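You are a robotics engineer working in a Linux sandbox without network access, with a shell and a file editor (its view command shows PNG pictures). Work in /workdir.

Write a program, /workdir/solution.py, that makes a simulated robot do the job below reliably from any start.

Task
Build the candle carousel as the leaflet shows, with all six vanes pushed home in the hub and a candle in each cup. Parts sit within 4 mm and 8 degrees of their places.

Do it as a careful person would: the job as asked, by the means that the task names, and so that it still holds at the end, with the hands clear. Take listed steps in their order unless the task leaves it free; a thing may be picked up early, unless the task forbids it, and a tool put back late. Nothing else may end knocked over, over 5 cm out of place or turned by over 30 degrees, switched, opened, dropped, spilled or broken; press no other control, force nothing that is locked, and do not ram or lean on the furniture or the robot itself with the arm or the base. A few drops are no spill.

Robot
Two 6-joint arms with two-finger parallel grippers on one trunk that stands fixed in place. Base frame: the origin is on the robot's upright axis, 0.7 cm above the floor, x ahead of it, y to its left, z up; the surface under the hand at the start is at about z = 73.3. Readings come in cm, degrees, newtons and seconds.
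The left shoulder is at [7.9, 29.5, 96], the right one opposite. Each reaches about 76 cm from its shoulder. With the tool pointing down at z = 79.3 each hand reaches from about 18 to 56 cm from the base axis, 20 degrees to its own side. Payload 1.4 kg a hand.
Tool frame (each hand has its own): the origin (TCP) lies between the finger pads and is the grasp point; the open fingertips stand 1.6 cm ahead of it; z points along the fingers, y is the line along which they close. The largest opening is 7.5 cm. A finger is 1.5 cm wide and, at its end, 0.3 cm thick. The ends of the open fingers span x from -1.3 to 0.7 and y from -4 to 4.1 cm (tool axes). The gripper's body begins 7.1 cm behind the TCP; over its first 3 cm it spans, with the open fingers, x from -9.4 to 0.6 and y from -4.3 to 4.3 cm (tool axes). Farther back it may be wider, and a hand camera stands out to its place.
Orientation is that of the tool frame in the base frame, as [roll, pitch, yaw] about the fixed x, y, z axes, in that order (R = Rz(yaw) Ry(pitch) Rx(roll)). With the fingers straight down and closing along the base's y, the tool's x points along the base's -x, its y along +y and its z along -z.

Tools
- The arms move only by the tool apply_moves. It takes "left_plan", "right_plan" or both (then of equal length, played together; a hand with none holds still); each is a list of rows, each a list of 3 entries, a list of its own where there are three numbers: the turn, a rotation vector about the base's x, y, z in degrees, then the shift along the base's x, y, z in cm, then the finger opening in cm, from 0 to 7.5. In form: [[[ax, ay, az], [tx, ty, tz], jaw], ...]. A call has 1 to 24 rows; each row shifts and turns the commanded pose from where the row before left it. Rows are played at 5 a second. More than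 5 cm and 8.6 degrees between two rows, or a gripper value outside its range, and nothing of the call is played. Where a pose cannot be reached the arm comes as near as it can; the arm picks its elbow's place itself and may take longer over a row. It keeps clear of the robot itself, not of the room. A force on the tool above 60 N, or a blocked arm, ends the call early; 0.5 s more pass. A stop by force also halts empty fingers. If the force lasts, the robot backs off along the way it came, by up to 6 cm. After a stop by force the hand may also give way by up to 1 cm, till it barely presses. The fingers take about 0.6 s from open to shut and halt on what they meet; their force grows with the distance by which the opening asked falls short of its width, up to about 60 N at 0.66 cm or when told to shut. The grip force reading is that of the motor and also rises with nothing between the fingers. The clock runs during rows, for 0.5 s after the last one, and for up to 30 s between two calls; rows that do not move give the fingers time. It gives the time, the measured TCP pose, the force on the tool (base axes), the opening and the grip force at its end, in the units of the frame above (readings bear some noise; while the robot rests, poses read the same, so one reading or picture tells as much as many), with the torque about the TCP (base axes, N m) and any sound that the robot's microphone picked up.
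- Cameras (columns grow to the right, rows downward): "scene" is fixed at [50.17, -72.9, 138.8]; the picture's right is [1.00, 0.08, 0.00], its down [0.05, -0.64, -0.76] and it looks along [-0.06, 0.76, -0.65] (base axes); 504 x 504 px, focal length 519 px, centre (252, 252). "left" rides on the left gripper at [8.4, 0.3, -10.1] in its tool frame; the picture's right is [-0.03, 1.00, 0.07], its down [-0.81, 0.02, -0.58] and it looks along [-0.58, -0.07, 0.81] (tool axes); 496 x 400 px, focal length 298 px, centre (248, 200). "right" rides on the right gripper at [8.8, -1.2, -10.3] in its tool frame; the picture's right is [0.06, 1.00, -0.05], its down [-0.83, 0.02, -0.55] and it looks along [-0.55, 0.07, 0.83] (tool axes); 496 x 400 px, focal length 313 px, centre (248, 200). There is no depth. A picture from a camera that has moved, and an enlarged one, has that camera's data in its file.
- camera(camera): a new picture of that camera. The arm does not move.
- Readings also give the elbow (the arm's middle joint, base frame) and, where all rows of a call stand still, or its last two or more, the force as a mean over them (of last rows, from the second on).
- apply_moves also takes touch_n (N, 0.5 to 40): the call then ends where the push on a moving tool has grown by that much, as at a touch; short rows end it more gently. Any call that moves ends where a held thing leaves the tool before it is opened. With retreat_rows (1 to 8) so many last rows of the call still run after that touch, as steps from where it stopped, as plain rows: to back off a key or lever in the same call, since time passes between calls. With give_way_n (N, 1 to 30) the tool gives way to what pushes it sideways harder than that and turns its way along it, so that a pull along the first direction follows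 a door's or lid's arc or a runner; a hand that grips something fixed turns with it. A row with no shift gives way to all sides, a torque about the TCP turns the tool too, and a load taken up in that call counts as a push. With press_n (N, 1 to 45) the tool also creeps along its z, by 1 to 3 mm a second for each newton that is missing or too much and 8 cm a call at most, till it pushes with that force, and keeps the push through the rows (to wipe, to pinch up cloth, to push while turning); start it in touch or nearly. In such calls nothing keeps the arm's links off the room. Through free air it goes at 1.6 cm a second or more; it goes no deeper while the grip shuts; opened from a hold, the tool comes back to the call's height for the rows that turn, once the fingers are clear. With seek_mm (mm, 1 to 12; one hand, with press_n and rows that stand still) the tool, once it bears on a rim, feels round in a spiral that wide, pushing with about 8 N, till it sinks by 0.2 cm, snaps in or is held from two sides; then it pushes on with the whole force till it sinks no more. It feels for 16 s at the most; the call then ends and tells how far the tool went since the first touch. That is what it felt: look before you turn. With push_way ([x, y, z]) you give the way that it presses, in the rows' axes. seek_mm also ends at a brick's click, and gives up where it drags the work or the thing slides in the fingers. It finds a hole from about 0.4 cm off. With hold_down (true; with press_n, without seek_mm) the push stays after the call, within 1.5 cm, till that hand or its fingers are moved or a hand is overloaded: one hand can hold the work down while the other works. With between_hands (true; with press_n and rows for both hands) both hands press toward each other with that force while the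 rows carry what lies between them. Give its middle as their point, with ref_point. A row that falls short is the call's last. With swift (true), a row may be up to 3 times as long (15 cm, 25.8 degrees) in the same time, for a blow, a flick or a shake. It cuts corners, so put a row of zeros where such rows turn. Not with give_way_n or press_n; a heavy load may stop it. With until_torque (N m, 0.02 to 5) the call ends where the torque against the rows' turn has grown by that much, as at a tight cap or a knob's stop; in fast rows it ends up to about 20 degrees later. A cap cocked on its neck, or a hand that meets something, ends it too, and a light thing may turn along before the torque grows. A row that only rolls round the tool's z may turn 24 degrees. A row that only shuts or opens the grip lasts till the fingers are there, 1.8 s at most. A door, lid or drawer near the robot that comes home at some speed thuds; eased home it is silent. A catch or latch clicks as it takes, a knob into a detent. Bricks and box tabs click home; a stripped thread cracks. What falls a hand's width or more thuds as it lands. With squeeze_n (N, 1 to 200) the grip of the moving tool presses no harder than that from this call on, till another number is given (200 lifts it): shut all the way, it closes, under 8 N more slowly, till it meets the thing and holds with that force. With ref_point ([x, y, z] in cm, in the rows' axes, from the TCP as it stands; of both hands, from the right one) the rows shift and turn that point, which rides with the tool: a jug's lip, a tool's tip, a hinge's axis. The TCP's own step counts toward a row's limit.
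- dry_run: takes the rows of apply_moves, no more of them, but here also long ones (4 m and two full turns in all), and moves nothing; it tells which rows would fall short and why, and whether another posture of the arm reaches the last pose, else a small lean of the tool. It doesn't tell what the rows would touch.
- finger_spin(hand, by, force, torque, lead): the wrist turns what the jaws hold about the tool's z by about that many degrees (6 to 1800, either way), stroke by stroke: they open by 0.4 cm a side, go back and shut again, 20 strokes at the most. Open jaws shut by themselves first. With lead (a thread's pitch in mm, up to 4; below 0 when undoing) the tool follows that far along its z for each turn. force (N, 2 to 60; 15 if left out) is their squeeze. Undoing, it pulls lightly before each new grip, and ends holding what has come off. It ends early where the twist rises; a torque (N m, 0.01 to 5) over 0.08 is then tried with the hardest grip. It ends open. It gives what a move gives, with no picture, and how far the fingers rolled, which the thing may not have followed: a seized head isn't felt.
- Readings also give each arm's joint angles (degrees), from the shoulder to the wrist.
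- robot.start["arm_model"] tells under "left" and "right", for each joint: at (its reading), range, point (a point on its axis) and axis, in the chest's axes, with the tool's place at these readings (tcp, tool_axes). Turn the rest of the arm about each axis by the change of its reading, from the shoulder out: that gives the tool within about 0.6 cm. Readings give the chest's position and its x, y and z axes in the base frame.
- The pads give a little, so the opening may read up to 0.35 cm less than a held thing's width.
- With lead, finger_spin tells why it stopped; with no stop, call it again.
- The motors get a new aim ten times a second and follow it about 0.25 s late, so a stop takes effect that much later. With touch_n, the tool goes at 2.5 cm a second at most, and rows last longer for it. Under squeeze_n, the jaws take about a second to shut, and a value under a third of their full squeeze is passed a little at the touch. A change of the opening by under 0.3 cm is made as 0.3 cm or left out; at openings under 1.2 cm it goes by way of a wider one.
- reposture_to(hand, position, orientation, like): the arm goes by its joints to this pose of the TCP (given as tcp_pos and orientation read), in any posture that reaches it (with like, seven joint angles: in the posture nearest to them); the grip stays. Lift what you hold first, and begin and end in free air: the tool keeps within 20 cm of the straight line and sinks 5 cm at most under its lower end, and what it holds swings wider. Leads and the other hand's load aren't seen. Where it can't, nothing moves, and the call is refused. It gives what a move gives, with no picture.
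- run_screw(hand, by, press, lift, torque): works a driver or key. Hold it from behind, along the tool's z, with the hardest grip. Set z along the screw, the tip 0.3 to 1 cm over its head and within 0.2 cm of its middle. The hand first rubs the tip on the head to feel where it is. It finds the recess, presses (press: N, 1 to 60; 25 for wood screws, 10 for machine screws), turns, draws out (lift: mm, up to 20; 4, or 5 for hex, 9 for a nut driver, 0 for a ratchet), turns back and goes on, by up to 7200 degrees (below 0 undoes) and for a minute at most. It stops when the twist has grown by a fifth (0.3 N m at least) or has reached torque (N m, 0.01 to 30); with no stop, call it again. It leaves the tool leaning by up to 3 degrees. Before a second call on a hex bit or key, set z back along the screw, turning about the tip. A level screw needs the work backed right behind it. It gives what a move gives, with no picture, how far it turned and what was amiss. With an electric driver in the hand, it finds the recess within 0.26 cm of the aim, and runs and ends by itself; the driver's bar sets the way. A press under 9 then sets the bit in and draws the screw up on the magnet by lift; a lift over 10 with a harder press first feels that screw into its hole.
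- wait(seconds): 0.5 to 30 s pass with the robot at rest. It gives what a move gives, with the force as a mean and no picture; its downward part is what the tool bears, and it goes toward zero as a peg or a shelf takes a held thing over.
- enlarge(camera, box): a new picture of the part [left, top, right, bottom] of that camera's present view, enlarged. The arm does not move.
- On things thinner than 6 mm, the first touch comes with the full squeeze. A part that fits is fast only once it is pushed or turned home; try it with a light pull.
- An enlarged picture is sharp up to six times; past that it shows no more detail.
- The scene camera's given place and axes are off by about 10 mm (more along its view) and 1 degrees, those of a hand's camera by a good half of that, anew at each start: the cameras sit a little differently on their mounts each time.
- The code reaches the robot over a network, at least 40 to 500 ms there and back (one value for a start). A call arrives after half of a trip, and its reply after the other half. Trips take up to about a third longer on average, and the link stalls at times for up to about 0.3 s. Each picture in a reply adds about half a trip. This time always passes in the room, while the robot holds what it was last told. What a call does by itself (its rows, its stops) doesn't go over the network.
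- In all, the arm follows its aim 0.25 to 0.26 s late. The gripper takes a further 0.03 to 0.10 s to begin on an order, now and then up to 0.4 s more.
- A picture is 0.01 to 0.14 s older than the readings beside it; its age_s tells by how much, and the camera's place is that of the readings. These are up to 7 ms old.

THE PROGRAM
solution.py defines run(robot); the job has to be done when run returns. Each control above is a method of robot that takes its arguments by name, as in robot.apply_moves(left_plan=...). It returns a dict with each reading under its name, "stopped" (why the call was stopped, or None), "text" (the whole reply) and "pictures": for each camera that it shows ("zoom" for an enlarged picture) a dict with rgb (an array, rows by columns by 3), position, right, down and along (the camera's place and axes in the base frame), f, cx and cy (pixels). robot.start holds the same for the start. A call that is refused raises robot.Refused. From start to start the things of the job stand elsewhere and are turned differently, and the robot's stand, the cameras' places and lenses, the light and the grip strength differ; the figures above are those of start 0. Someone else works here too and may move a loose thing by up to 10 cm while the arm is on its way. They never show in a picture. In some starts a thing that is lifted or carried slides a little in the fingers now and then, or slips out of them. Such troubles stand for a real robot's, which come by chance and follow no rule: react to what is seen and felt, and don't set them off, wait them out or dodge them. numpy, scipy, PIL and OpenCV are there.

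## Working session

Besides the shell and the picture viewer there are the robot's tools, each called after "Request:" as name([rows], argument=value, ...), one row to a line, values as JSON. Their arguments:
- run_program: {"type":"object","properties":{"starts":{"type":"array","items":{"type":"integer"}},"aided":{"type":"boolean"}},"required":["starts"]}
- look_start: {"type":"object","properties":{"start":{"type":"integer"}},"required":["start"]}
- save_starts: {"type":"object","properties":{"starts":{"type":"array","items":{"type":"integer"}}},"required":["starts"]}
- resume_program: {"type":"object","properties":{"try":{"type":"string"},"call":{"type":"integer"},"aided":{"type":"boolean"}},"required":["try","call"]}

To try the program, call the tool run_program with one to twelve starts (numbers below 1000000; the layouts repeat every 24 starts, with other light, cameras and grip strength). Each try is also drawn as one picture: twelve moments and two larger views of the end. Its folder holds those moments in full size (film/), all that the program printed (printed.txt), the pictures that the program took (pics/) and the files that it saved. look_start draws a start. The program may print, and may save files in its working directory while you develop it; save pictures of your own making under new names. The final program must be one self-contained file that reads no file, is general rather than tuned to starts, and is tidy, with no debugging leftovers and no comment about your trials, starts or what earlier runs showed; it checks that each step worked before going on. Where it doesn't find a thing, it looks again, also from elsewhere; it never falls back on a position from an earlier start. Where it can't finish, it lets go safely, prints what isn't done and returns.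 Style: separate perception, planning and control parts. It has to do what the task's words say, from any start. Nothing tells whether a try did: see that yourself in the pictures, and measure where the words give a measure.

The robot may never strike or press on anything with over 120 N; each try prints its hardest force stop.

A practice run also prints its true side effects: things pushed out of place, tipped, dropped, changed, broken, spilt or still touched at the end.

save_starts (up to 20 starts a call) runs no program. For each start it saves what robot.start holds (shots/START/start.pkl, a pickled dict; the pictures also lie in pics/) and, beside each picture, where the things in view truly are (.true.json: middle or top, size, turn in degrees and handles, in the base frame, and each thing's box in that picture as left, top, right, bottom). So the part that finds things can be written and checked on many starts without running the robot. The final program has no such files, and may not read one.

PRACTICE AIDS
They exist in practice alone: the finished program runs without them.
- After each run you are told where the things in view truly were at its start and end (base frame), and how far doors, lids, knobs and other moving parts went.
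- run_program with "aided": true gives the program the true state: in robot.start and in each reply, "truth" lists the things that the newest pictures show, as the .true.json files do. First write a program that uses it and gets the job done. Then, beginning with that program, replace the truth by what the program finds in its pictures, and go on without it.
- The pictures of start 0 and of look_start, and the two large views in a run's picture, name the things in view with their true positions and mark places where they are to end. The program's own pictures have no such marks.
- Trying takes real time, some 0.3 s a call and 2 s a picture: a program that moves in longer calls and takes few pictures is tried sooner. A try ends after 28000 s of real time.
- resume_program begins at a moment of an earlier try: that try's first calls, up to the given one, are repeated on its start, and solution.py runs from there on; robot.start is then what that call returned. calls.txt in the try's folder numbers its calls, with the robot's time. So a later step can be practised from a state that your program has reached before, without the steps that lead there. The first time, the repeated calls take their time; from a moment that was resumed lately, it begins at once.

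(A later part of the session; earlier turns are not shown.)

```bash
cd /workdir && wc -l src/*.py && cat src/k_job.py
```

```text
   203 src/a_geom.py
   134 src/b_shapes.py
   132 src/c_kit.py
    86 src/d_view.py
   142 src/e_fit.py
   107 src/f_belief.py
   186 src/g_world.py
   354 src/h_eyes.py
   147 src/i_plan.py
   473 src/i_tasks.py
   151 src/j_drive.py
   735 src/k_job.py
  2850 total
PINCH = np.array([-0.2, 0, 0.9])  # about where the fingers bear on what they hold

# How far short of a seat's mouth, and then how far beside it, a part that has entered may be seen.
# A vane's tenon goes no farther than its bevel without force, whereas the hub drops on freely.
ENTERED = {"candle": [(-0.1, 0.1), (-0.25, 0.5), (-0.4, 1.2)],
           "vane": [(0.15, 0.25), (-0.25, 0.5)], "hub": [(-0.35, 1.2)]}


class Hands:
    """The moves of the two hands, each checked by the cameras."""

    def __init__(self, robot):
        self.world = World(robot.start)
        self.belief = self.world.belief
        self.eyes = Eyes(robot, self.world)
        self.servos = {arm: Servo(robot, self.world, arm) for arm in self.world.arms}
        self.seats = leaflet()

    @property
    def hub_seat(self):
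        return next(seat for seat in self.seats if seat.kind == "hub")

    def go(self, arm, q, opening=None, alone=True):
        """Take a free way to a posture; if the arm works alone, the other one makes way."""
        other, servo = self.world.other(arm), self.servos[arm]

        def move():
            postures = Space(self.world, arm, max(opening or 0, arm.opening), other.q).route(q)
            servo.jaw = opening or servo.jaw
            servo.glide(postures)

        if alone:
            self.make_way(arm, q)
        try:
            move()
        except NoWay:
            if not alone:
                raise
            self.park(other)
            move()

    def park(self, arm):
        if travel(parked(arm) - arm.q) > 3:
            self.go(arm, parked(arm), alone=False)

    def make_way(self, arm, q):
        if crowded(self.world, arm, q):
            self.park(self.world.other(arm))

    def aim_camera(self, arm, *wanted):
        """Bring a hand's camera to a viewpoint, if there is one."""
        q = viewpoint(self.world, arm, *wanted)
        if q is not None and travel(q - arm.q) > 4:
            self.go(arm, q, None if self.world.held_by(arm) else 7.5, alone=False)
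        return q is not None

    def watch_carousel(self, arm, height, aside=-35, *sights):
        target = np.r_[self.world.base.pose[:2, 3], height]
        self.aim_camera(arm, target, aside * arm.outward, 30, 42, *sights)

    def observe(self, arm, part, guides):
        """See from two sides how a part stands to those that it is to meet."""
        things, beside = [*guides, part], self.world.other(arm).camera
        seen = [self.eyes.look(camera, *things, margin=0.7) for camera in (arm.camera, beside)]
        if seen[1][-1] is False and part.parent is arm.tool:
            seen[1][-1] = self.eyes.find_in_hand(arm, part, beside)
        if not (seen[0][-1] and seen[1][-1]):
            seen.append(self.eyes.look(self.world.overview, *things, margin=0.7, least=0.68))
        for thing, votes in zip(things, zip(*seen)):
            thing.astray = False in votes[:2] and votes.count(False) > votes.count(True)
        if part.astray or all(guide.astray for guide in guides):
            raise Trouble(f"the {part.kind} or its seat is not where it should be")

    def sees(self, arm, part):
        """Whether a hand sees the part that it is to grip; two hands also see each other."""
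        other = self.world.other(arm)
        if part.parent is not other.tool:
            return self.eyes.look(arm.camera, part)[0]
        offered = self.eyes.look(other.camera, part, arm.tool, margin=0.5)
        seen = self.eyes.look(arm.camera, other.tool, part)
        if offered[0] and seen[1] is False:
            self.belief.loosen(arm.tool, (0.5, 0.5, 0.5, 1, 1, 1))
            seen = self.eyes.look(arm.camera, part, other.tool, least=0.6)
            if seen[0] is False:
                self.eyes.find_in_hand(other, part, arm.camera)
                return False
            offered = self.eyes.look(other.camera, part, arm.tool, margin=0.5)
        return any(seen + offered[1:]) and offered[0]

    def doubt(self, part, amounts):
        """Allow for a part having shifted, and turned about its middle."""
        self.belief.loosen(part, amounts, apply(part.local, SHAPES[part.kind].middle))

    def jostled(self, part, amount=1.0):
        """Allow for a held part having slid in the fingers."""
        self.belief.loosen(part, amount * np.array((0.2, 0.03, 0.2, 1, 2, 1)), PINCH)

    def nudged(self, amount=1.0, touched=()):
        """Allow for the base having slid on the board, and for touched parts to lean on it."""
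        self.belief.loosen(self.world.base, amount * np.array((0.2, 0.2, 0, 0, 0, 1)))
        for part in touched:
            if part.parent is self.world.base:
                self.belief.loosen(part, amount * np.array((0, 0, 0, 1, 1, 0)))

    def reach(self, arm, part, grasp, away=None, alone=False):
        """Come at a part from the direction `away`, or else along the fingers."""
        servo, place, planned = self.servos[arm], part.pose, part.pose @ grasp.local
        away = -planned[:3, 2] if away is None else away
        all_round_alike = SYMMETRIES[part.kind] is ROUND and grasp.hold.facing is None

        def goal(back=0.0):
            now = spun_like(part.pose, place) if all_round_alike else part.pose
            return shift(*back * away) @ now @ grasp.local

        def strain():
            return Space(self.world, arm, grasp.opening, None, [part]).strain(goal()[None], -0.4)[0]

        def check():
            if not self.sees(arm, part):
                part.astray = True
                raise Trouble(f"the {part.kind} is not where it was")
            if alone and (length(gap(planned, goal()) / (1, 1, 1, 12, 12, 12)) > 1.3
                          or strain() > foreseen + 25):
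                raise Trouble(f"the {part.kind} has moved")

        foreseen = strain()
        self.world.tried.append(planned)
        if alone:
            self.make_way(arm, arm.joints_for(planned))
        self.go(arm, arm.joints_for(goal(5)), grasp.opening, alone)
        self.doubt(part, (0.3, 0.3, 0.1, 1, 1, 3))
        check()
        before = 2.2 if part.parent.kind == "tool" else 1.5
        weights = np.diag([6, 6, 6, 0.3, 0.3, 0.3])
        servo.straight(goal(before))
        check()
        servo.steer(goal(before), grasp.pinch, weights / max(grasp.play, 1.5)
                    @ block_diag(np.eye(3) - 0.7 * np.outer(away, away), np.eye(3)), 5)
        servo.straight(goal())
        if grasp.play:
            servo.steer(goal(), grasp.pinch, weights)
            check()
            servo.steer(goal(), grasp.pinch, weights)
        self.report("grasping", arm.tool, goal())
        if length(gap(arm.tool.pose, goal())[:3]) > (0.7 if grasp.play else 1.5):
            raise Trouble(f"the fingers do not get to the {part.kind}")

    def close_on(self, arm, part, grasp, away=None, alone=False):
        self.reach(arm, part, grasp, away, alone)
        self.servos[arm].grip(0, squeeze_n=40 if alone else 200)
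        arm.grasp = grasp
        if not self.grips(arm):
            raise Trouble(f"the fingers did not close on the {part.kind}")
        self.belief.attach(part, arm.tool)
        self.belief.loosen(part, (0.1, 0.2, 0.1, 3, 2, 3), grasp.pinch)

    @staticmethod
    def grips(arm):
        return -0.5 < arm.opening - arm.grasp.width < 0.3

    def confirm_held(self, arm, part):
        if not self.grips(arm) or self.eyes.look(arm.camera, part)[0] is False:
            raise Trouble(f"the {part.kind} is not in the hand as it was")

    def back_off(self, arm):
        """Open the fingers a little and draw them back."""
        servo = self.servos[arm]
        if servo.jaw == 0:
            servo.grip(min(max(arm.opening, arm.grasp.width) + 1.6, 7.5))
        for distance in (5, 3, 1.5):
            if arm.room(arm.joints_for(arm.tool.pose @ shift(z=-distance))) > 0:
                with suppress(NoWay):
                    servo.straight(arm.tool.pose @ shift(z=-distance), 1.5)
                    break

    def let_go(self, arm, part, onto):
        self.belief.attach(part, onto)
        self.belief.loosen(part, (0.15, 0.15, 0.2, 1, 1, 2))
        self.back_off(arm)

    def pick_up(self, arm, part, grasp):
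        self.close_on(arm, part, grasp, overhead(part.pose @ grasp.local), alone=True)
        lifted = shift(z=3.5) @ arm.tool.pose
        self.servos[arm].straight(lifted)
        if gap(arm.tool.pose, lifted)[2] > 2.5:
            self.let_go(arm, part, self.world.board)
            raise Trouble(f"the {part.kind} does not come free")
        if not (self.grips(arm) and self.eyes.find_in_hand(arm, part, arm.camera)):
            self.confirm_held(arm, part)

    def drag(self, arm, part, touch, slide):
        """Set the shut fingers on a part, and slide it along the board."""
        servo = self.servos[arm]
        self.reach(arm, part, touch, Z, alone=True)
        start = shift(z=0.6) @ part.pose @ touch.local
        self.world.drags += 1
        self.push(arm, start, FINGERTIP, -4 * Z)
        for share in (0.3, 0.65, 1):
            self.push(arm, shift(*share * slide) @ start, FINGERTIP, 1.5 * unit(slide) - 4 * Z, 0)
        self.push(arm, arm.tool.pose, FINGERTIP, np.zeros(3), 0)
        part.local = inverse(part.parent.pose) @ shift(*slide) @ part.pose
        self.doubt(part, (1, 1, 0.2, 8, 8, 10))
        servo.straight(shift(z=5) @ arm.tool.pose)
        servo.grip(5)
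        part.astray = not self.eyes.look(arm.camera, part, margin=3)[0]
        if part.astray:
            raise Trouble(f"the {part.kind} has not slid as it should")

    def put_down(self, arm, part):
        tool = plan_rest(self.world, arm, part)
        self.go(arm, arm.joints_for(shift(z=4) @ tool))
        self.servos[arm].straight(tool)
        self.let_go(arm, part, self.world.board)
        part.astray = True

    def hand_over(self, giver, part, grasps):
        """Pass a part to the other hand, which takes it with one of the given grasps."""
        taker = self.world.other(giver)
        plan = partial(plan_meeting, self.world, giver, part, as_held(giver, part))
        meeting = plan(replace(grasps, play=3.5), 1.0) or plan(grasps, 1.0) or plan(grasps, 0.3)
        if not meeting:
            raise Trouble(f"the hands find no place to pass the {part.kind}")
        self.world.tried.append(giver.tool_at(meeting[0]))
        self.go(giver, meeting[0])
        self.jostled(part, 2)
        self.confirm_held(giver, part)
        self.close_on(taker, part, meeting[1])
        self.back_off(giver)
        self.confirm_held(taker, part)

    def push(self, arm, tool, point, force, shake=1.5, anchor=None):
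        """Bear on a pose with a force; the other hand, if at an `anchor`, bears against it."""
        servo, other = self.servos[arm], self.servos[self.world.other(arm)]
        way, partner = unit(force + 1e-6), None
        amount = min(length(force), servo.strength(point, way))
        if anchor is not None:
            contact = apply(inverse(other.arm.tool.pose) @ arm.tool.pose, point)
            amount = min(amount, other.strength(contact, way))
            partner = other, other.pushing(anchor, contact, -amount * (way + 0.1 * Z), shake / 2)
        servo.play(servo.pushing(tool, point, amount * way, shake), partner, rehearse=amount > 0)

    def enter(self, arm, part, mouth, way, guides, twist):
        """Bring the held part's origin to the pose `mouth()` and a little way through it."""
        servo = self.servos[arm]
        # Depth is what the watching camera judges worst, so later tries aim nearer and farther.
        sight = gap(mouth(), self.world.other(arm).camera.pose)[:3]
        nearer = unit(sight - (sight @ way) * way)

        def goal(back):
            return shift(*offset * nearer - back * way) @ mouth() @ inverse(part.local)

        def short():
            return (mouth() - part.pose)[:3, 3] @ way

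        def aside():
            return length(np.cross((mouth() - part.pose)[:3, 3], way))

        def entered():
            return any(short() < most_short and aside() < most_aside
                       for most_short, most_aside in ENTERED.get(part.kind, ENTERED["candle"]))

        turning = 0.2 * np.eye(3) + twist * np.outer(way, way)
        for offset in (0, 0, 0.2, -0.2):
            servo.straight(goal(0.8))
            servo.steer(goal(0.7), part.local[:3, 3], np.diag([3, 3, 3, 1, 1, 0.5]))
            for back in (0.25, -0.4):
                self.jostled(part, 0.2)
                self.observe(arm, part, guides)
                arcs = servo.jacobian(part.local[:3, 3])[:3].T
                joint = np.abs(unit(arcs[:3]) @ way).argmax()
                across = np.eye(3) - np.outer(arcs[joint], way) / (arcs[joint] @ way)
                servo.steer(goal(0), part.local[:3, 3], block_diag(18 * across, turning))
                step = max(short() - back, 0) / (arcs[joint] @ way)
                servo.glide([arm.q + step * np.eye(6)[joint]], 0.4)
                self.report(f"at {back}", part, mouth())
                if aside() > 1.2:
                    raise Trouble(f"something holds the {part.kind} up")
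            if short() > -0.25 or aside() > 0.4 or not entered():
                self.push(arm, goal(-0.4), part.local[:3, 3], 1.5 * way)
                self.jostled(part)
                self.nudged(1, guides)
                self.observe(arm, part, guides)
                self.report("shaken", part, mouth())
            if entered():
                return
        raise Trouble(f"the {part.kind} does not go in")

    def start_in(self, arm, part, seat, home):
        """Carry a held part to its seat and start it there, turned about as in the pose `home`."""
        world, way = self.world, seat.direction(self.world)

        def place(back=0.0):
            return shift(*-back * way) @ seat.nearest(world, home)

        def on_shaft():
            return pose(place()[:3, :3], world.points(world.the("turntable"), SHAFT_TOP * Z))

        def on_posts():
            a, b = (world.points(post, POST_TOP * Z) for post in world.of_kind("post"))
            askew = wrap(heading(b - a) - heading(place()[:3, 0]), 180)
            return pose(rot(askew * Z) @ place()[:3, :3], (a + b) / 2)

        mouths = [(lambda: place(world.scale * seat.depth), world.of_kind(seat.host),
                   0.3 * (part.kind == "vane"))]
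        if part.kind == "bridge":
            mouths = [(on_shaft, world.of_kind("turntable") + world.of_kind("post"), 0.5),
                      (on_posts, world.of_kind("post"), 2)]
        mouth, guides, _ = mouths[0]
        world.tried.append(home @ inverse(part.local))
        self.go(arm, arm.joints_for(shift(*-1.5 * way) @ mouth() @ inverse(part.local)),
                alone=part.kind != "vane")
        if part.kind != "vane":
< truncated lines 326-418 >
...self.world.base.pose, self.world.the("hub").pose)[:3] * (1, 1, 0)

    def leave_hub(self, holder):
        """Let go of the hub. The shaft has leant to go along with it, and may now sway back."""
        turntable = self.world.the("turntable")
        self.nudged(2, [turntable])
        self.let_go(holder, self.hub_seat.part, turntable)
        self.hub_seat.confine(self.world)
        self.nudged(1.5, [turntable])

    def report(self, what, part, seat):
        pass


# ----------------------------------------------------------------------------------------
# The job.
# ----------------------------------------------------------------------------------------

class Job(Hands):
    """Builds the carousel seat by seat, and takes stock anew when a step goes wrong."""

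    def __init__(self, robot):
        super().__init__(robot)
        self.vane_force = 8
        self.straightenings = 0

    def wake(self):
        """Raise and park the arms, and find how the cameras sit on the hands."""
        for arm, servo in self.servos.items():
            raised, views = np.r_[arm.q[0], parked(arm)[1:]], []
            for q, opening in zip(np.linspace(raised, parked(arm), 3), (2, 4.5, 7.5)):
                servo.jaw = opening
                servo.glide([q])
                views.append((self.eyes.snap(arm.camera), arm.opening))
            self.eyes.locate_camera(arm, views)

    def survey(self):
        """Find all parts, and calibrate each arm by views of them from several sides."""
        world = self.world
        self.eyes.review(world.overview)
        for arm, pan in itertools.product(world.arms, (-30, -5, -55)):
            if not world.base:
                self.servos[arm].glide([np.r_[pan * arm.outward, parked(arm)[1:]]])
                self.eyes.review(arm.camera)
                self.servos[arm].glide([parked(arm)])
        if not world.base:
            raise Trouble("the base is not to be seen")
        for arm in world.arms:
            for where in ((0, 50, 48), (30, 60, 38), (-30, 60, 38), (0, 65, 28)):
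                if self.aim_camera(arm, world.middle(world.base), *where):
                    self.eyes.review(arm.camera, seek=False)
            self.watch_carousel(arm, world.middle(world.base)[2])
        self.search(world.middle(world.base))

    def search(self, near):
        """Look for missing parts, beginning at a point and going on all over the work area."""
        world = self.world
        spots = block((29, 52), (-42, -18, 6, 28, 48), (world.board.pose[2, 3],))
        spots = [np.r_[near[:2], spots[0, 2]], *spots[np.argsort(length(spots - near))]]
        for count, spot in enumerate(spots):
            if count % 4 == 0 and self.eyes.missing():
                self.eyes.review(world.overview)
            if not self.eyes.missing():
                return
            arm = world.arms[int(spot[1] < world.base.pose[1, 3])]
            self.park(world.other(arm))
            if self.aim_camera(arm, spot, 0, 65, 36):
                self.eyes.review(arm.camera)

    def fetch(self, seat):
        """Get a part for the seat into a hand that can seat it, and return that hand's arm."""
        world = self.world
        for _ in range(4):
            held = [part for part in map(world.held_by, world.arms) if part]
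            parts = held or ([seat.part] if seat.part else world.loose())
            parts = [part for part in parts if part.kind == seat.kind]
            plan = plan_fetch(world, parts, seat)
            if not plan:
                self.empty_hands()
                for part in parts:
                    part.astray = True
                raise Trouble(f"there is no way to grasp a {seat.kind}")
            if plan.slide is not None:
                self.drag(plan.arm, plan.part, plan.grasp, plan.slide)
                continue
            if plan.part is seat.part:
                self.close_on(plan.arm, plan.part, plan.grasp, alone=True)
            elif not held:
                self.pick_up(plan.arm, plan.part, plan.grasp)
            if plan.relay:
                self.hand_over(plan.arm, plan.part, plan.relay)
                return world.other(plan.arm)
            if not plan.staged:
                return plan.arm
            self.put_down(plan.arm, plan.part)
        raise Trouble(f"no hand can take a {seat.kind} to its seat")

    def fit_from_above(self, seat):
        world = self.world
        arm = self.fetch(seat)
        part = world.held_by(arm)
        if not seat.part:
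            self.eyes.find_base(world.overview)
            cost, home = plan_home(world, arm, part, as_held(arm, part), seat)
            if not np.isfinite(cost):
                raise Trouble(f"the {part.kind} can't be seated as it is held")
            self.start_in(arm, part, seat, home)
        self.press_home(arm, seat, (3, 9, 14, 20, 28))
        self.let_go(arm, part, world.the(seat.host))
        self.nudged(0.5, world.of_kind(seat.host))
        self.verify(arm, seat)

    def fit_vane(self, seat):
        world = self.world
        if seat.part:
            arm, seats = world.arms[0], [seat]
            blade = next(HOLDS["vane"][0].grasps("vane", world.scale))
            grasp = replace(blade, local=blade.local[0])
        else:
            arm, seats = self.fetch(seat), [each for each in self.seats if not each.part]
            grasp = as_held(arm, world.held_by(arm))
        holder = world.other(arm)
        self.eyes.find_base(world.overview)
        station = plan_station(world, arm, grasp)[1]
        if not station:
            raise Trouble("the hands can't meet at the hub")
        self.go(arm, arm.joints_for(station.standby))
        seat = self.turn_hub(holder, station, seats)
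        if seat.part:
            turned = length(rotvec(inverse(station.standby) @ seat.part.pose @ blade.local))
            self.close_on(arm, seat.part, replace(blade, local=blade.local[turned.argmin()]))
        else:
            self.start_in(arm, world.held_by(arm), seat, world.held_by(arm).pose)
        forces = range(max(self.vane_force - 6, 8), 51, 6)
        too_little = self.press_home(arm, seat, forces, holder.tool.pose)
        self.vane_force = min(too_little, 26)
        self.let_go(arm, seat.part, world.the("hub"))
        self.leave_hub(holder)
        self.verify(arm, seat)

    def verify(self, arm, seat):
        """Check a part that has been let go."""
        self.gauge(arm, seat)
        self.report(f"released {seat.errors(self.world, seat.part)}", seat.part, seat.nearest(self.world, seat.part.pose))
        seat.judge(self.world)
        if not seat.done:
            raise Trouble(f"the {seat.kind} is not home")

    def straighten(self):
        """Bring the hub over the base's middle, so that the shaft and the posts stand upright."""
        world, hub = self.world, self.hub_seat.part
        self.straightenings += 1
        arm = self.fetch(self.hub_seat)
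        self.watch_carousel(world.other(arm), hub.pose[2, 3] - 10)
        for _ in range(4):
            self.jostled(hub, 0.5)
            self.nudged()
            self.observe(arm, hub, [world.base])
            upright = pose(rot(heading(hub.pose[:3, 0]) * Z), hub.pose[:3, 3] - self.lean())
            self.report("straightening", hub, upright)
            if length(self.lean()) < 0.1:
                break
            self.servos[arm].steer(upright @ inverse(hub.local), hub.local[:3, 3],
                                   np.diag([15, 15, 6, 0.4, 0.4, 0.2]))
        self.leave_hub(arm)

    def empty_hands(self):
        for arm in self.world.arms:
            if self.world.held_by(arm):
                self.put_down(arm, self.world.held_by(arm))

    def next_seat(self):
        """The first seat still to be done; of one kind, those with a started part come first."""
        waiting = [seat for seat in self.seats if not seat.done]
        return min(waiting, default=None,
                   key=lambda seat: (seat.kind != waiting[0].kind, not seat.part))

    def trace(self, arm, part):
        """See where a part is that has left a hand, be it in a seat."""
        world = self.world
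        places = [seat.nearest(world, part.pose) for seat in self.seats if seat.kind == part.kind
                  and not seat.part and length(seat.errors(world, part)[:2]) < 7]
        part.astray = not self.eyes.regain(self.eyes.snap(arm.camera), arm.camera, part,
                                           [part.pose, *places])

    def free_hands(self):
        """Let go of all but a part that is being carried and is surely still held."""
        world = self.world
        for arm in sorted(world.arms, key=lambda arm: world.held_by(arm) in world.of_kind("hub")):
            part = world.held_by(arm)
            seat = next((seat for seat in self.seats if part and seat.part is part), None)
            if seat and not seat.done and self.grips(arm) and not seat.engages(world, part):
                self.draw_out(arm, part, seat)
            clearance = Space(world, arm, arm.opening, None).clearance(arm.q[None])[0, 0]
            if not part:
                if self.servos[arm].jaw == 0 or clearance < 1.5:
                    self.back_off(arm)
            elif seat is self.hub_seat and seat.done:
                self.leave_hub(arm)
            elif seat and seat.part:
                self.let_go(arm, part, world.the(seat.host))
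                with suppress(Trouble):
                    self.verify(arm, seat)
            elif not self.grips(arm):
                self.let_go(arm, part, world.board)
                self.trace(arm, part)
            else:
                if clearance < 0.3:
                    with suppress(NoWay):
                        self.servos[arm].straight(shift(z=3) @ arm.tool.pose)
                part.astray = not self.eyes.find_in_hand(arm, part, arm.camera)
        for arm in world.arms:
            if world.held_by(arm) and world.held_by(arm).astray:
                self.put_down(arm, world.held_by(arm))

    def take_stock(self, thorough):
        """Find again what has moved or got lost."""
        world = self.world
        self.free_hands()
        near = world.middle(world.base)
        for part in world.loose():
            if part.astray:
                near = world.middle(part)
                world.forget(part)
        self.eyes.find_board()
        if self.eyes.find_base(world.overview) is False or thorough or any(
                part.astray for part in world.parts):
            self.inspect()
        self.search(near)
        due = self.next_seat()
        for seat in [seat for seat in self.seats if due and seat.kind == due.kind]:
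            if seat.part and not seat.done and not seat.engages(world, seat.part):
                self.belief.attach(seat.part, world.board)
                seat.vacate()
            for part in world.loose(seat.kind):
                if not seat.part and seat.engages(world, part):
                    seat.part = part
                    self.belief.attach(part, world.the(seat.host))

    def question(self, seat):
        """Allow for a part having moved in its seat."""
        self.belief.loosen(seat.part, (0.4, 0.4, 0.2, 1.5, 1.5, 1.5))
        seat.confine(self.world)

    def inspect(self):
        """Look the carousel over from both sides, and note which parts aren't home after all."""
        world, seats = self.world, [seat for seat in self.seats if seat.part]
        sightings, lost = {seat: [False] * seat.part.astray for seat in seats}, []
        self.nudged()
        for seat in seats:
            self.question(seat)
        for arm in world.arms:
            if not world.held_by(arm) and self.aim_camera(arm, world.points(world.base, 10 * Z),
                                                          -25 * arm.outward, 35, 40):
                lost.append(self.eyes.find_base(arm.camera) is False)
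                corners = [world.points(part, SHAPES[part.kind].corners)
                           for part in (world.base, *(seat.part for seat in seats))]
                view = self.eyes.snap(arm.camera, surroundings(np.vstack(corners), 1.5))
                self.eyes.find_turns(view, arm.camera)
                for seat in seats:
                    sightings[seat].append(self.eyes.match(view, arm.camera, seat.part))
        if all(lost) and self.eyes.find_base(world.overview) is False:
            raise Trouble("the base is not to be seen")
        for part in world.parts:
            part.astray = False
        for seat, seen in sightings.items():
            self.report(f"inspected {seen} {seat.errors(world, seat.part)}", seat.part, seat.part.pose)
            if any(other.kind == seat.lock for other in seats):
                continue
            if not seat.holds(world) or False in seen:
                self.question(seat)
                seen += [self.eyes.look(camera, world.the(seat.host), seat.part)[1]
                         for camera in world.cameras]
                self.report(f"reinspected {seen} {seat.errors(world, seat.part)}", seat.part, seat.part.pose)
            seat.judge(world)
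            if seen.count(False) > 1 + seen.count(True):
                world.forget(seat.part)
                seat.vacate()

    def step(self):
        """Do the next thing that is to be done; False if all is done and has been checked."""
        if self.next_seat() is None:
            self.inspect()
        seat = self.next_seat()
        if seat:
            seat.retries += bool(seat.part)
            (self.fit_vane if seat.kind == "vane" else self.fit_from_above)(seat)
        elif length(self.lean()) > 0.25 and self.straightenings < 3:
            self.straighten()
        else:
            return False
        self.world.tried, self.world.drags = [], 0
        return True

    def build(self):
        setbacks = 0
        for _ in range(6 * len(self.seats)):
            try:
                if setbacks:
                    self.take_stock(thorough=setbacks % 3 == 0)
                if not self.step():
                    return
                setbacks = 0
            except Trouble as trouble:
                setbacks += 1
                print(f"Setback: {trouble}.")
                if setbacks > 17:
                    return

    def withdraw(self):
        """Let go of everything and take the hands well clear."""
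        for action in (self.free_hands, self.empty_hands,
                       *(partial(self.park, arm) for arm in self.world.arms * 2)):
            with suppress(Trouble):
                action()


def run(robot):
    job = Job(robot)
    try:
        job.wake()
        job.survey()
    except Trouble as trouble:
        print(f"Setback: {trouble}.")
    if job.world.base:
        job.build()
        job.withdraw()
    undone = [seat.kind for seat in job.seats if not (seat.done and seat.holds(job.world))]
    print("Not in place: " + ", ".join(undone) + "." if undone else "The carousel is built.")
```

```bash
cd /workdir && sed -n 322,420p src/k_job.py
```

```text
            for mouth, guides, twist in mouths:
                self.enter(arm, part, mouth, way, guides, twist)
        except Trouble:
            guides[0].astray = True
            self.draw_out(arm, part, seat)
            raise
        seat.part = part

    def draw_out(self, arm, part, seat):
        """Draw a part back from a seat that it has not entered; if it sticks, it has after all."""
        world, start, seat.part = self.world, arm.tool.pose, None
        distance = world.scale * seat.depth + 1.5 - seat.errors(world, part)[0]
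        base_stood = seat.host == "base" and self.eyes.look(arm.camera, world.base, least=0.65)[0]
        self.servos[arm].straight(shift(*-distance * seat.direction(world)) @ start)
        self.nudged()
        if base_stood and self.eyes.look(arm.camera, world.base)[0] is False:
            self.servos[arm].straight(start)  # the base hangs on the part, and is set down again
            part.local = inverse(arm.tool.pose) @ seat.nearest(world, part.pose)
            self.jostled(part, 2)
        seat.part = part if seat.engages(world, part) else None

    def gauge(self, arm, seat):
        """The errors of a started part, as the cameras see them."""
        seat.confine(self.world)
        self.observe(arm, seat.part, self.world.of_kind(seat.host))
        return seat.errors(self.world, seat.part)

    def press(self, arm, seat, force, anchor):
        """Push a started part toward its home, and return its errors as then seen."""
        world, part = self.world, seat.part
        self.push(arm, seat.nearest(world, part.pose) @ inverse(part.local), part.local[:3, 3],
                  force * seat.direction(world), anchor=anchor)
        self.jostled(part)
        if anchor is None:
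            self.nudged(1, world.of_kind(seat.host))
        else:
            self.jostled(world.held_by(world.other(arm)), 0.5)
        self.belief.loosen(arm.tool, force / 40 * np.array([0.3, 0.3, 0.3, 1, 1, 1]))
        errors = self.gauge(arm, seat)
        self.report(f"pushed {force} {errors}", part, seat.nearest(world, part.pose))
        return errors

    def press_home(self, arm, seat, forces, anchor=None):
        """Press with one force after the other, and once more when the part is home. Returns the
        greatest force that was too little."""
        too_little, arrived, enough_to_start = 0, False, 8 if anchor is None else 22
        try:
            for force in forces:
                short, _, askew = self.press(arm, seat, force, anchor)
                outside = force > enough_to_start and not seat.engages(self.world, seat.part)
                if outside or askew > 12 or (arrived and short < 0.2):
                    break
                arrived = short < 0.2
                too_little = too_little if arrived else force
        finally:
            drift = pose() if anchor is None else anchor @ inverse(self.world.other(arm).tool.pose)
            self.push(arm, drift @ arm.tool.pose, PINCH, np.zeros(3), 0, anchor)
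        if not seat.engages(self.world, seat.part):
            raise Trouble(f"the {seat.kind} does not go in")
        return too_little

    def turn_hub(self, holder, station, seats):
        """Take hold of the hub and turn it until one of the seats faces the station."""
        hub = self.world.the("hub")
        wheel = self.world.points(hub, block((-12, 12), (-12, 12), (0, 3)))
        for _ in range(10):
            grasp, angle, seat = plan_stroke(self.world, holder, station, seats)
            self.close_on(holder, hub, grasp)
            self.confirm_held(holder, hub)
            start = hub.pose
            angle += wrap(station.facing - heading(start[:3, 0]) - angle, 60)
            end = pose(rot((heading(start[:3, 0]) + angle) * Z), start[:3, 3] - self.lean())
            swing = [between(start, end, share) for share in eased(int(abs(angle) / 4) + 2)]
            self.servos[holder].follow(holder.joints_for(swing @ inverse(hub.local)))
            self.report(f"swung {angle}", hub, end)
            if seat and self.eyes.find_vanes([(self.eyes.snap(camera, wheel), camera)
                                              for camera in self.world.cameras]):
                return seat
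            self.leave_hub(holder)
        raise Trouble("the hub does not turn round")

    def lean(self):
        """How far the hub stands beside the base's axis."""
        return gap(self.world.base.pose, self.world.the("hub").pose)[:3] * (1, 1, 0)

    def leave_hub(self, holder):
        """Let go of the hub. The shaft has leant to go along with it, and may now sway back."""
        turntable = self.world.the("turntable")
        self.nudged(2, [turntable])
        self.let_go(holder, self.hub_seat.part, turntable)
        self.hub_seat.confine(self.world)
        self.nudged(1.5, [turntable])

    def report(self, what, part, seat):
        pass


# ----------------------------------------------------------------------------------------
# The job.
```

```bash
cd /workdir && cat src/j_drive.py
```

```text
# ----------------------------------------------------------------------------------------
# Control: the joints are springs with friction, so all commands are worked out per joint.
# ----------------------------------------------------------------------------------------

FRICTION = np.array([0.25, 1.15, 0.85, 0.85, 0.6, 0.55])  # degrees by which a joint trails
FINEST = np.array([0.25, 0.25, 0.25, 0.07, 0.07, 0.15])  # the least step worth trying
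FLEX = 0.075  # the share of a joint's lead by which its link bends besides
MOST_LEAD = 24.0  # beyond this, the robot takes the arm for blocked


def eased(count):
    """Shares of a way, up to the whole, that start and end gently."""
    return (1 - np.cos(np.linspace(0, np.pi, count + 1)[1:])) / 2


class Servo:
    """Commands one arm and keeps track of how far its joints trail the command."""

    def __init__(self, robot, world, arm):
        self.robot, self.world, self.arm = robot, world, arm
        self.sent = arm.kinematics.forward(arm.q)
        self.adrift = False  # whether the robot's command may differ from the one sent
        self.jaw = 7.5
        self.lead = np.array([-FRICTION, FRICTION])  # going down, going up

    @property
    def slack(self):
        """The lead at which the joints push neither way."""
        return self.lead.mean(0)

    def lead_for(self, direction):
        return self.slack + direction * (self.lead[1] - self.lead[0]) / 2

    def rows(self, commands):
        low, high = self.arm.kinematics.limits.T
        rows = []
        for q in np.clip(commands, low + (0.5, 0.5, 8, 0.5, 0.5, 0.5), high - 0.5):
            step = gap(self.sent, self.arm.kinematics.forward(q))
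            step /= max(1, length(step[:3]) / 4.9, length(step[3:]) / 8.5)
            self.sent = nudge(self.sent, step)
            rows.append([step[3:].tolist(), step[:3].tolist(), float(self.jaw)])
        return rows

    def settle(self):
        """Command outright the pose at which the arm stands, so that the command is known again."""
        here = self.arm.kinematics.forward(self.arm.q + self.slack)
        angles = Rotation.from_matrix(here[:3, :3]).as_euler("xyz", degrees=True)
        with suppress(self.robot.Refused):
            reply = self.robot.reposture_to(hand=self.arm.side, position=here[:3, 3].tolist(),
                                            orientation=angles.tolist(), like=self.arm.readings)
            self.arm.read(reply)
            self.sent, self.adrift = here, bool(reply["stopped"])

    def play(self, commands, partner=None, rehearse=False, **options):
        """Send joint commands; `partner` is the other servo with as many commands of its own."""
        plans = [(self, commands)] + [partner] * bool(partner)
        for servo, _ in plans:
            if servo.adrift:
                servo.settle()
        for first in range(0, len(commands), 24):
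            sent = {servo: servo.sent for servo, _ in plans}
            rows = {f"{servo.arm.side}_plan": servo.rows(plan[first:first + 24])
                    for servo, plan in plans}
            try:
                if rehearse and "fall short" in self.robot.dry_run(**rows)["text"]:
                    raise NoWay("it would fall short")
                reply = self.robot.apply_moves(**rows, **options)
            except (NoWay, self.robot.Refused) as reason:
                for servo in sent:
                    servo.sent = sent[servo]
                raise NoWay(f"a move can't be made ({reason})") from reason
            stopped = reply["stopped"] or "out of reach" in reply["text"]
            for arm in self.world.arms:
                arm.flex = arm.flex * (not stopped)
                arm.read(reply)
            if stopped:
                for servo, _ in plans:
                    servo.sent = servo.arm.kinematics.forward(servo.arm.q + servo.slack)
                    servo.adrift = True
                raise Trouble(f"the {self.arm.side} arm was stopped on its way")

    def grip(self, opening, **options):
        self.jaw = opening
        self.play([self.arm.q + self.slack] * 4, **options)

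    def glide(self, postures, pace=3.0):
        """Move through free air by way of the postures, at most `pace` cm in a row."""
        path = [self.arm.q]
        for q in postures:
            change = q - path[-1]
            count = max(travel(change) / pace, length([change[1:4].sum(), *change[[0, 4, 5]]]) / 6)
            path += list(path[-1] + np.outer(eased(int(1.4 * count) + 1), change))
        self.follow(path[1:])
        self.adrift |= np.abs(q - self.arm.q).max() > 4.5
        behind = np.clip(q - self.arm.q, -2, 2) * (not self.adrift)
        for joint in np.flatnonzero(np.abs(change) > 1.2):
            self.lead[int(change[joint] > 0), joint] += 0.3 * behind[joint]

    def follow(self, path):
        """Pass through one posture in each row."""
        trailing, commands = self.arm.q, []
        for q in (*path, path[-1], path[-1]):
            trailing = np.clip(trailing, q - 0.1, q + 0.1)
            commands.append(q + self.lead_for((q - trailing) / 0.1))
        self.play(commands + [path[-1] + self.slack], rehearse=True)

    def straight(self, tool, pace=1.0):
        """Move the tool to a nearby pose."""
        self.glide([self.arm.joints_for(tool)], pace)

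    def jacobian(self, point):
        return self.arm.kinematics.jacobian(self.arm.q + self.arm.linkage.offsets, point)

    def steer(self, goal, point, weights, tries=10):
        """Tap the joints along until the weighted error of a point of the tool is under one."""
        boost, aim = np.ones(6), self.arm.q
        for _ in range(tries):
            error = weights @ gap(self.arm.tool.pose @ shift(*point), goal @ shift(*point))
            if length(error) < 1:
                return True
            slopes, used = weights @ self.jacobian(point), np.ones(6)
            for _ in range(3):
                a = slopes * used
                change = np.linalg.solve(a.T @ a + np.diag((4 * FINEST)**2), a.T @ error)
                used = np.abs(change) > FINEST
            if not used.any() or boost.max() > 1.9:
                return not used.any()
            before, way = self.arm.q, np.sign(change) * used
            aim = np.where(used, before + change, aim)
            tap = aim + 0.5 * change * used + self.lead_for(1.15 * boost * way)
            self.play([tap, tap, aim + self.slack])
            share = (self.arm.q - before)[used] / change[used]
            boost[used] *= 1 + 0.15 * np.clip(1 - share, -1.5, 1)
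        return False

    def strength(self, point, way):
        """The greatest force that a point of the tool can exert in a direction."""
        return MOST_LEAD / np.abs(deflection(self.arm, self.arm.q, point, way)).max()

    def pushing(self, tool, point, force, shake, rows=8):
        """Commands that aim at a pose and bear on it with a force, shaking off the friction."""
        load = deflection(self.arm, self.arm.q, point, force)
        self.arm.flex = FLEX * load
        start = self.arm.kinematics.solve(self.sent)
        end = self.arm.joints_for(tool) + self.arm.flex + load + self.slack
        k = np.arange(1, rows + 1)[:, None]
        wobble = np.sin(np.radians(90 * k + np.array([45, 45, 225, 135, 45, 135]))) * 2**0.5
        ramp = np.minimum(k / (0.6 * rows), 1)
        return [*(start + (end - start) * ramp + shake * FRICTION * wobble), end]
```

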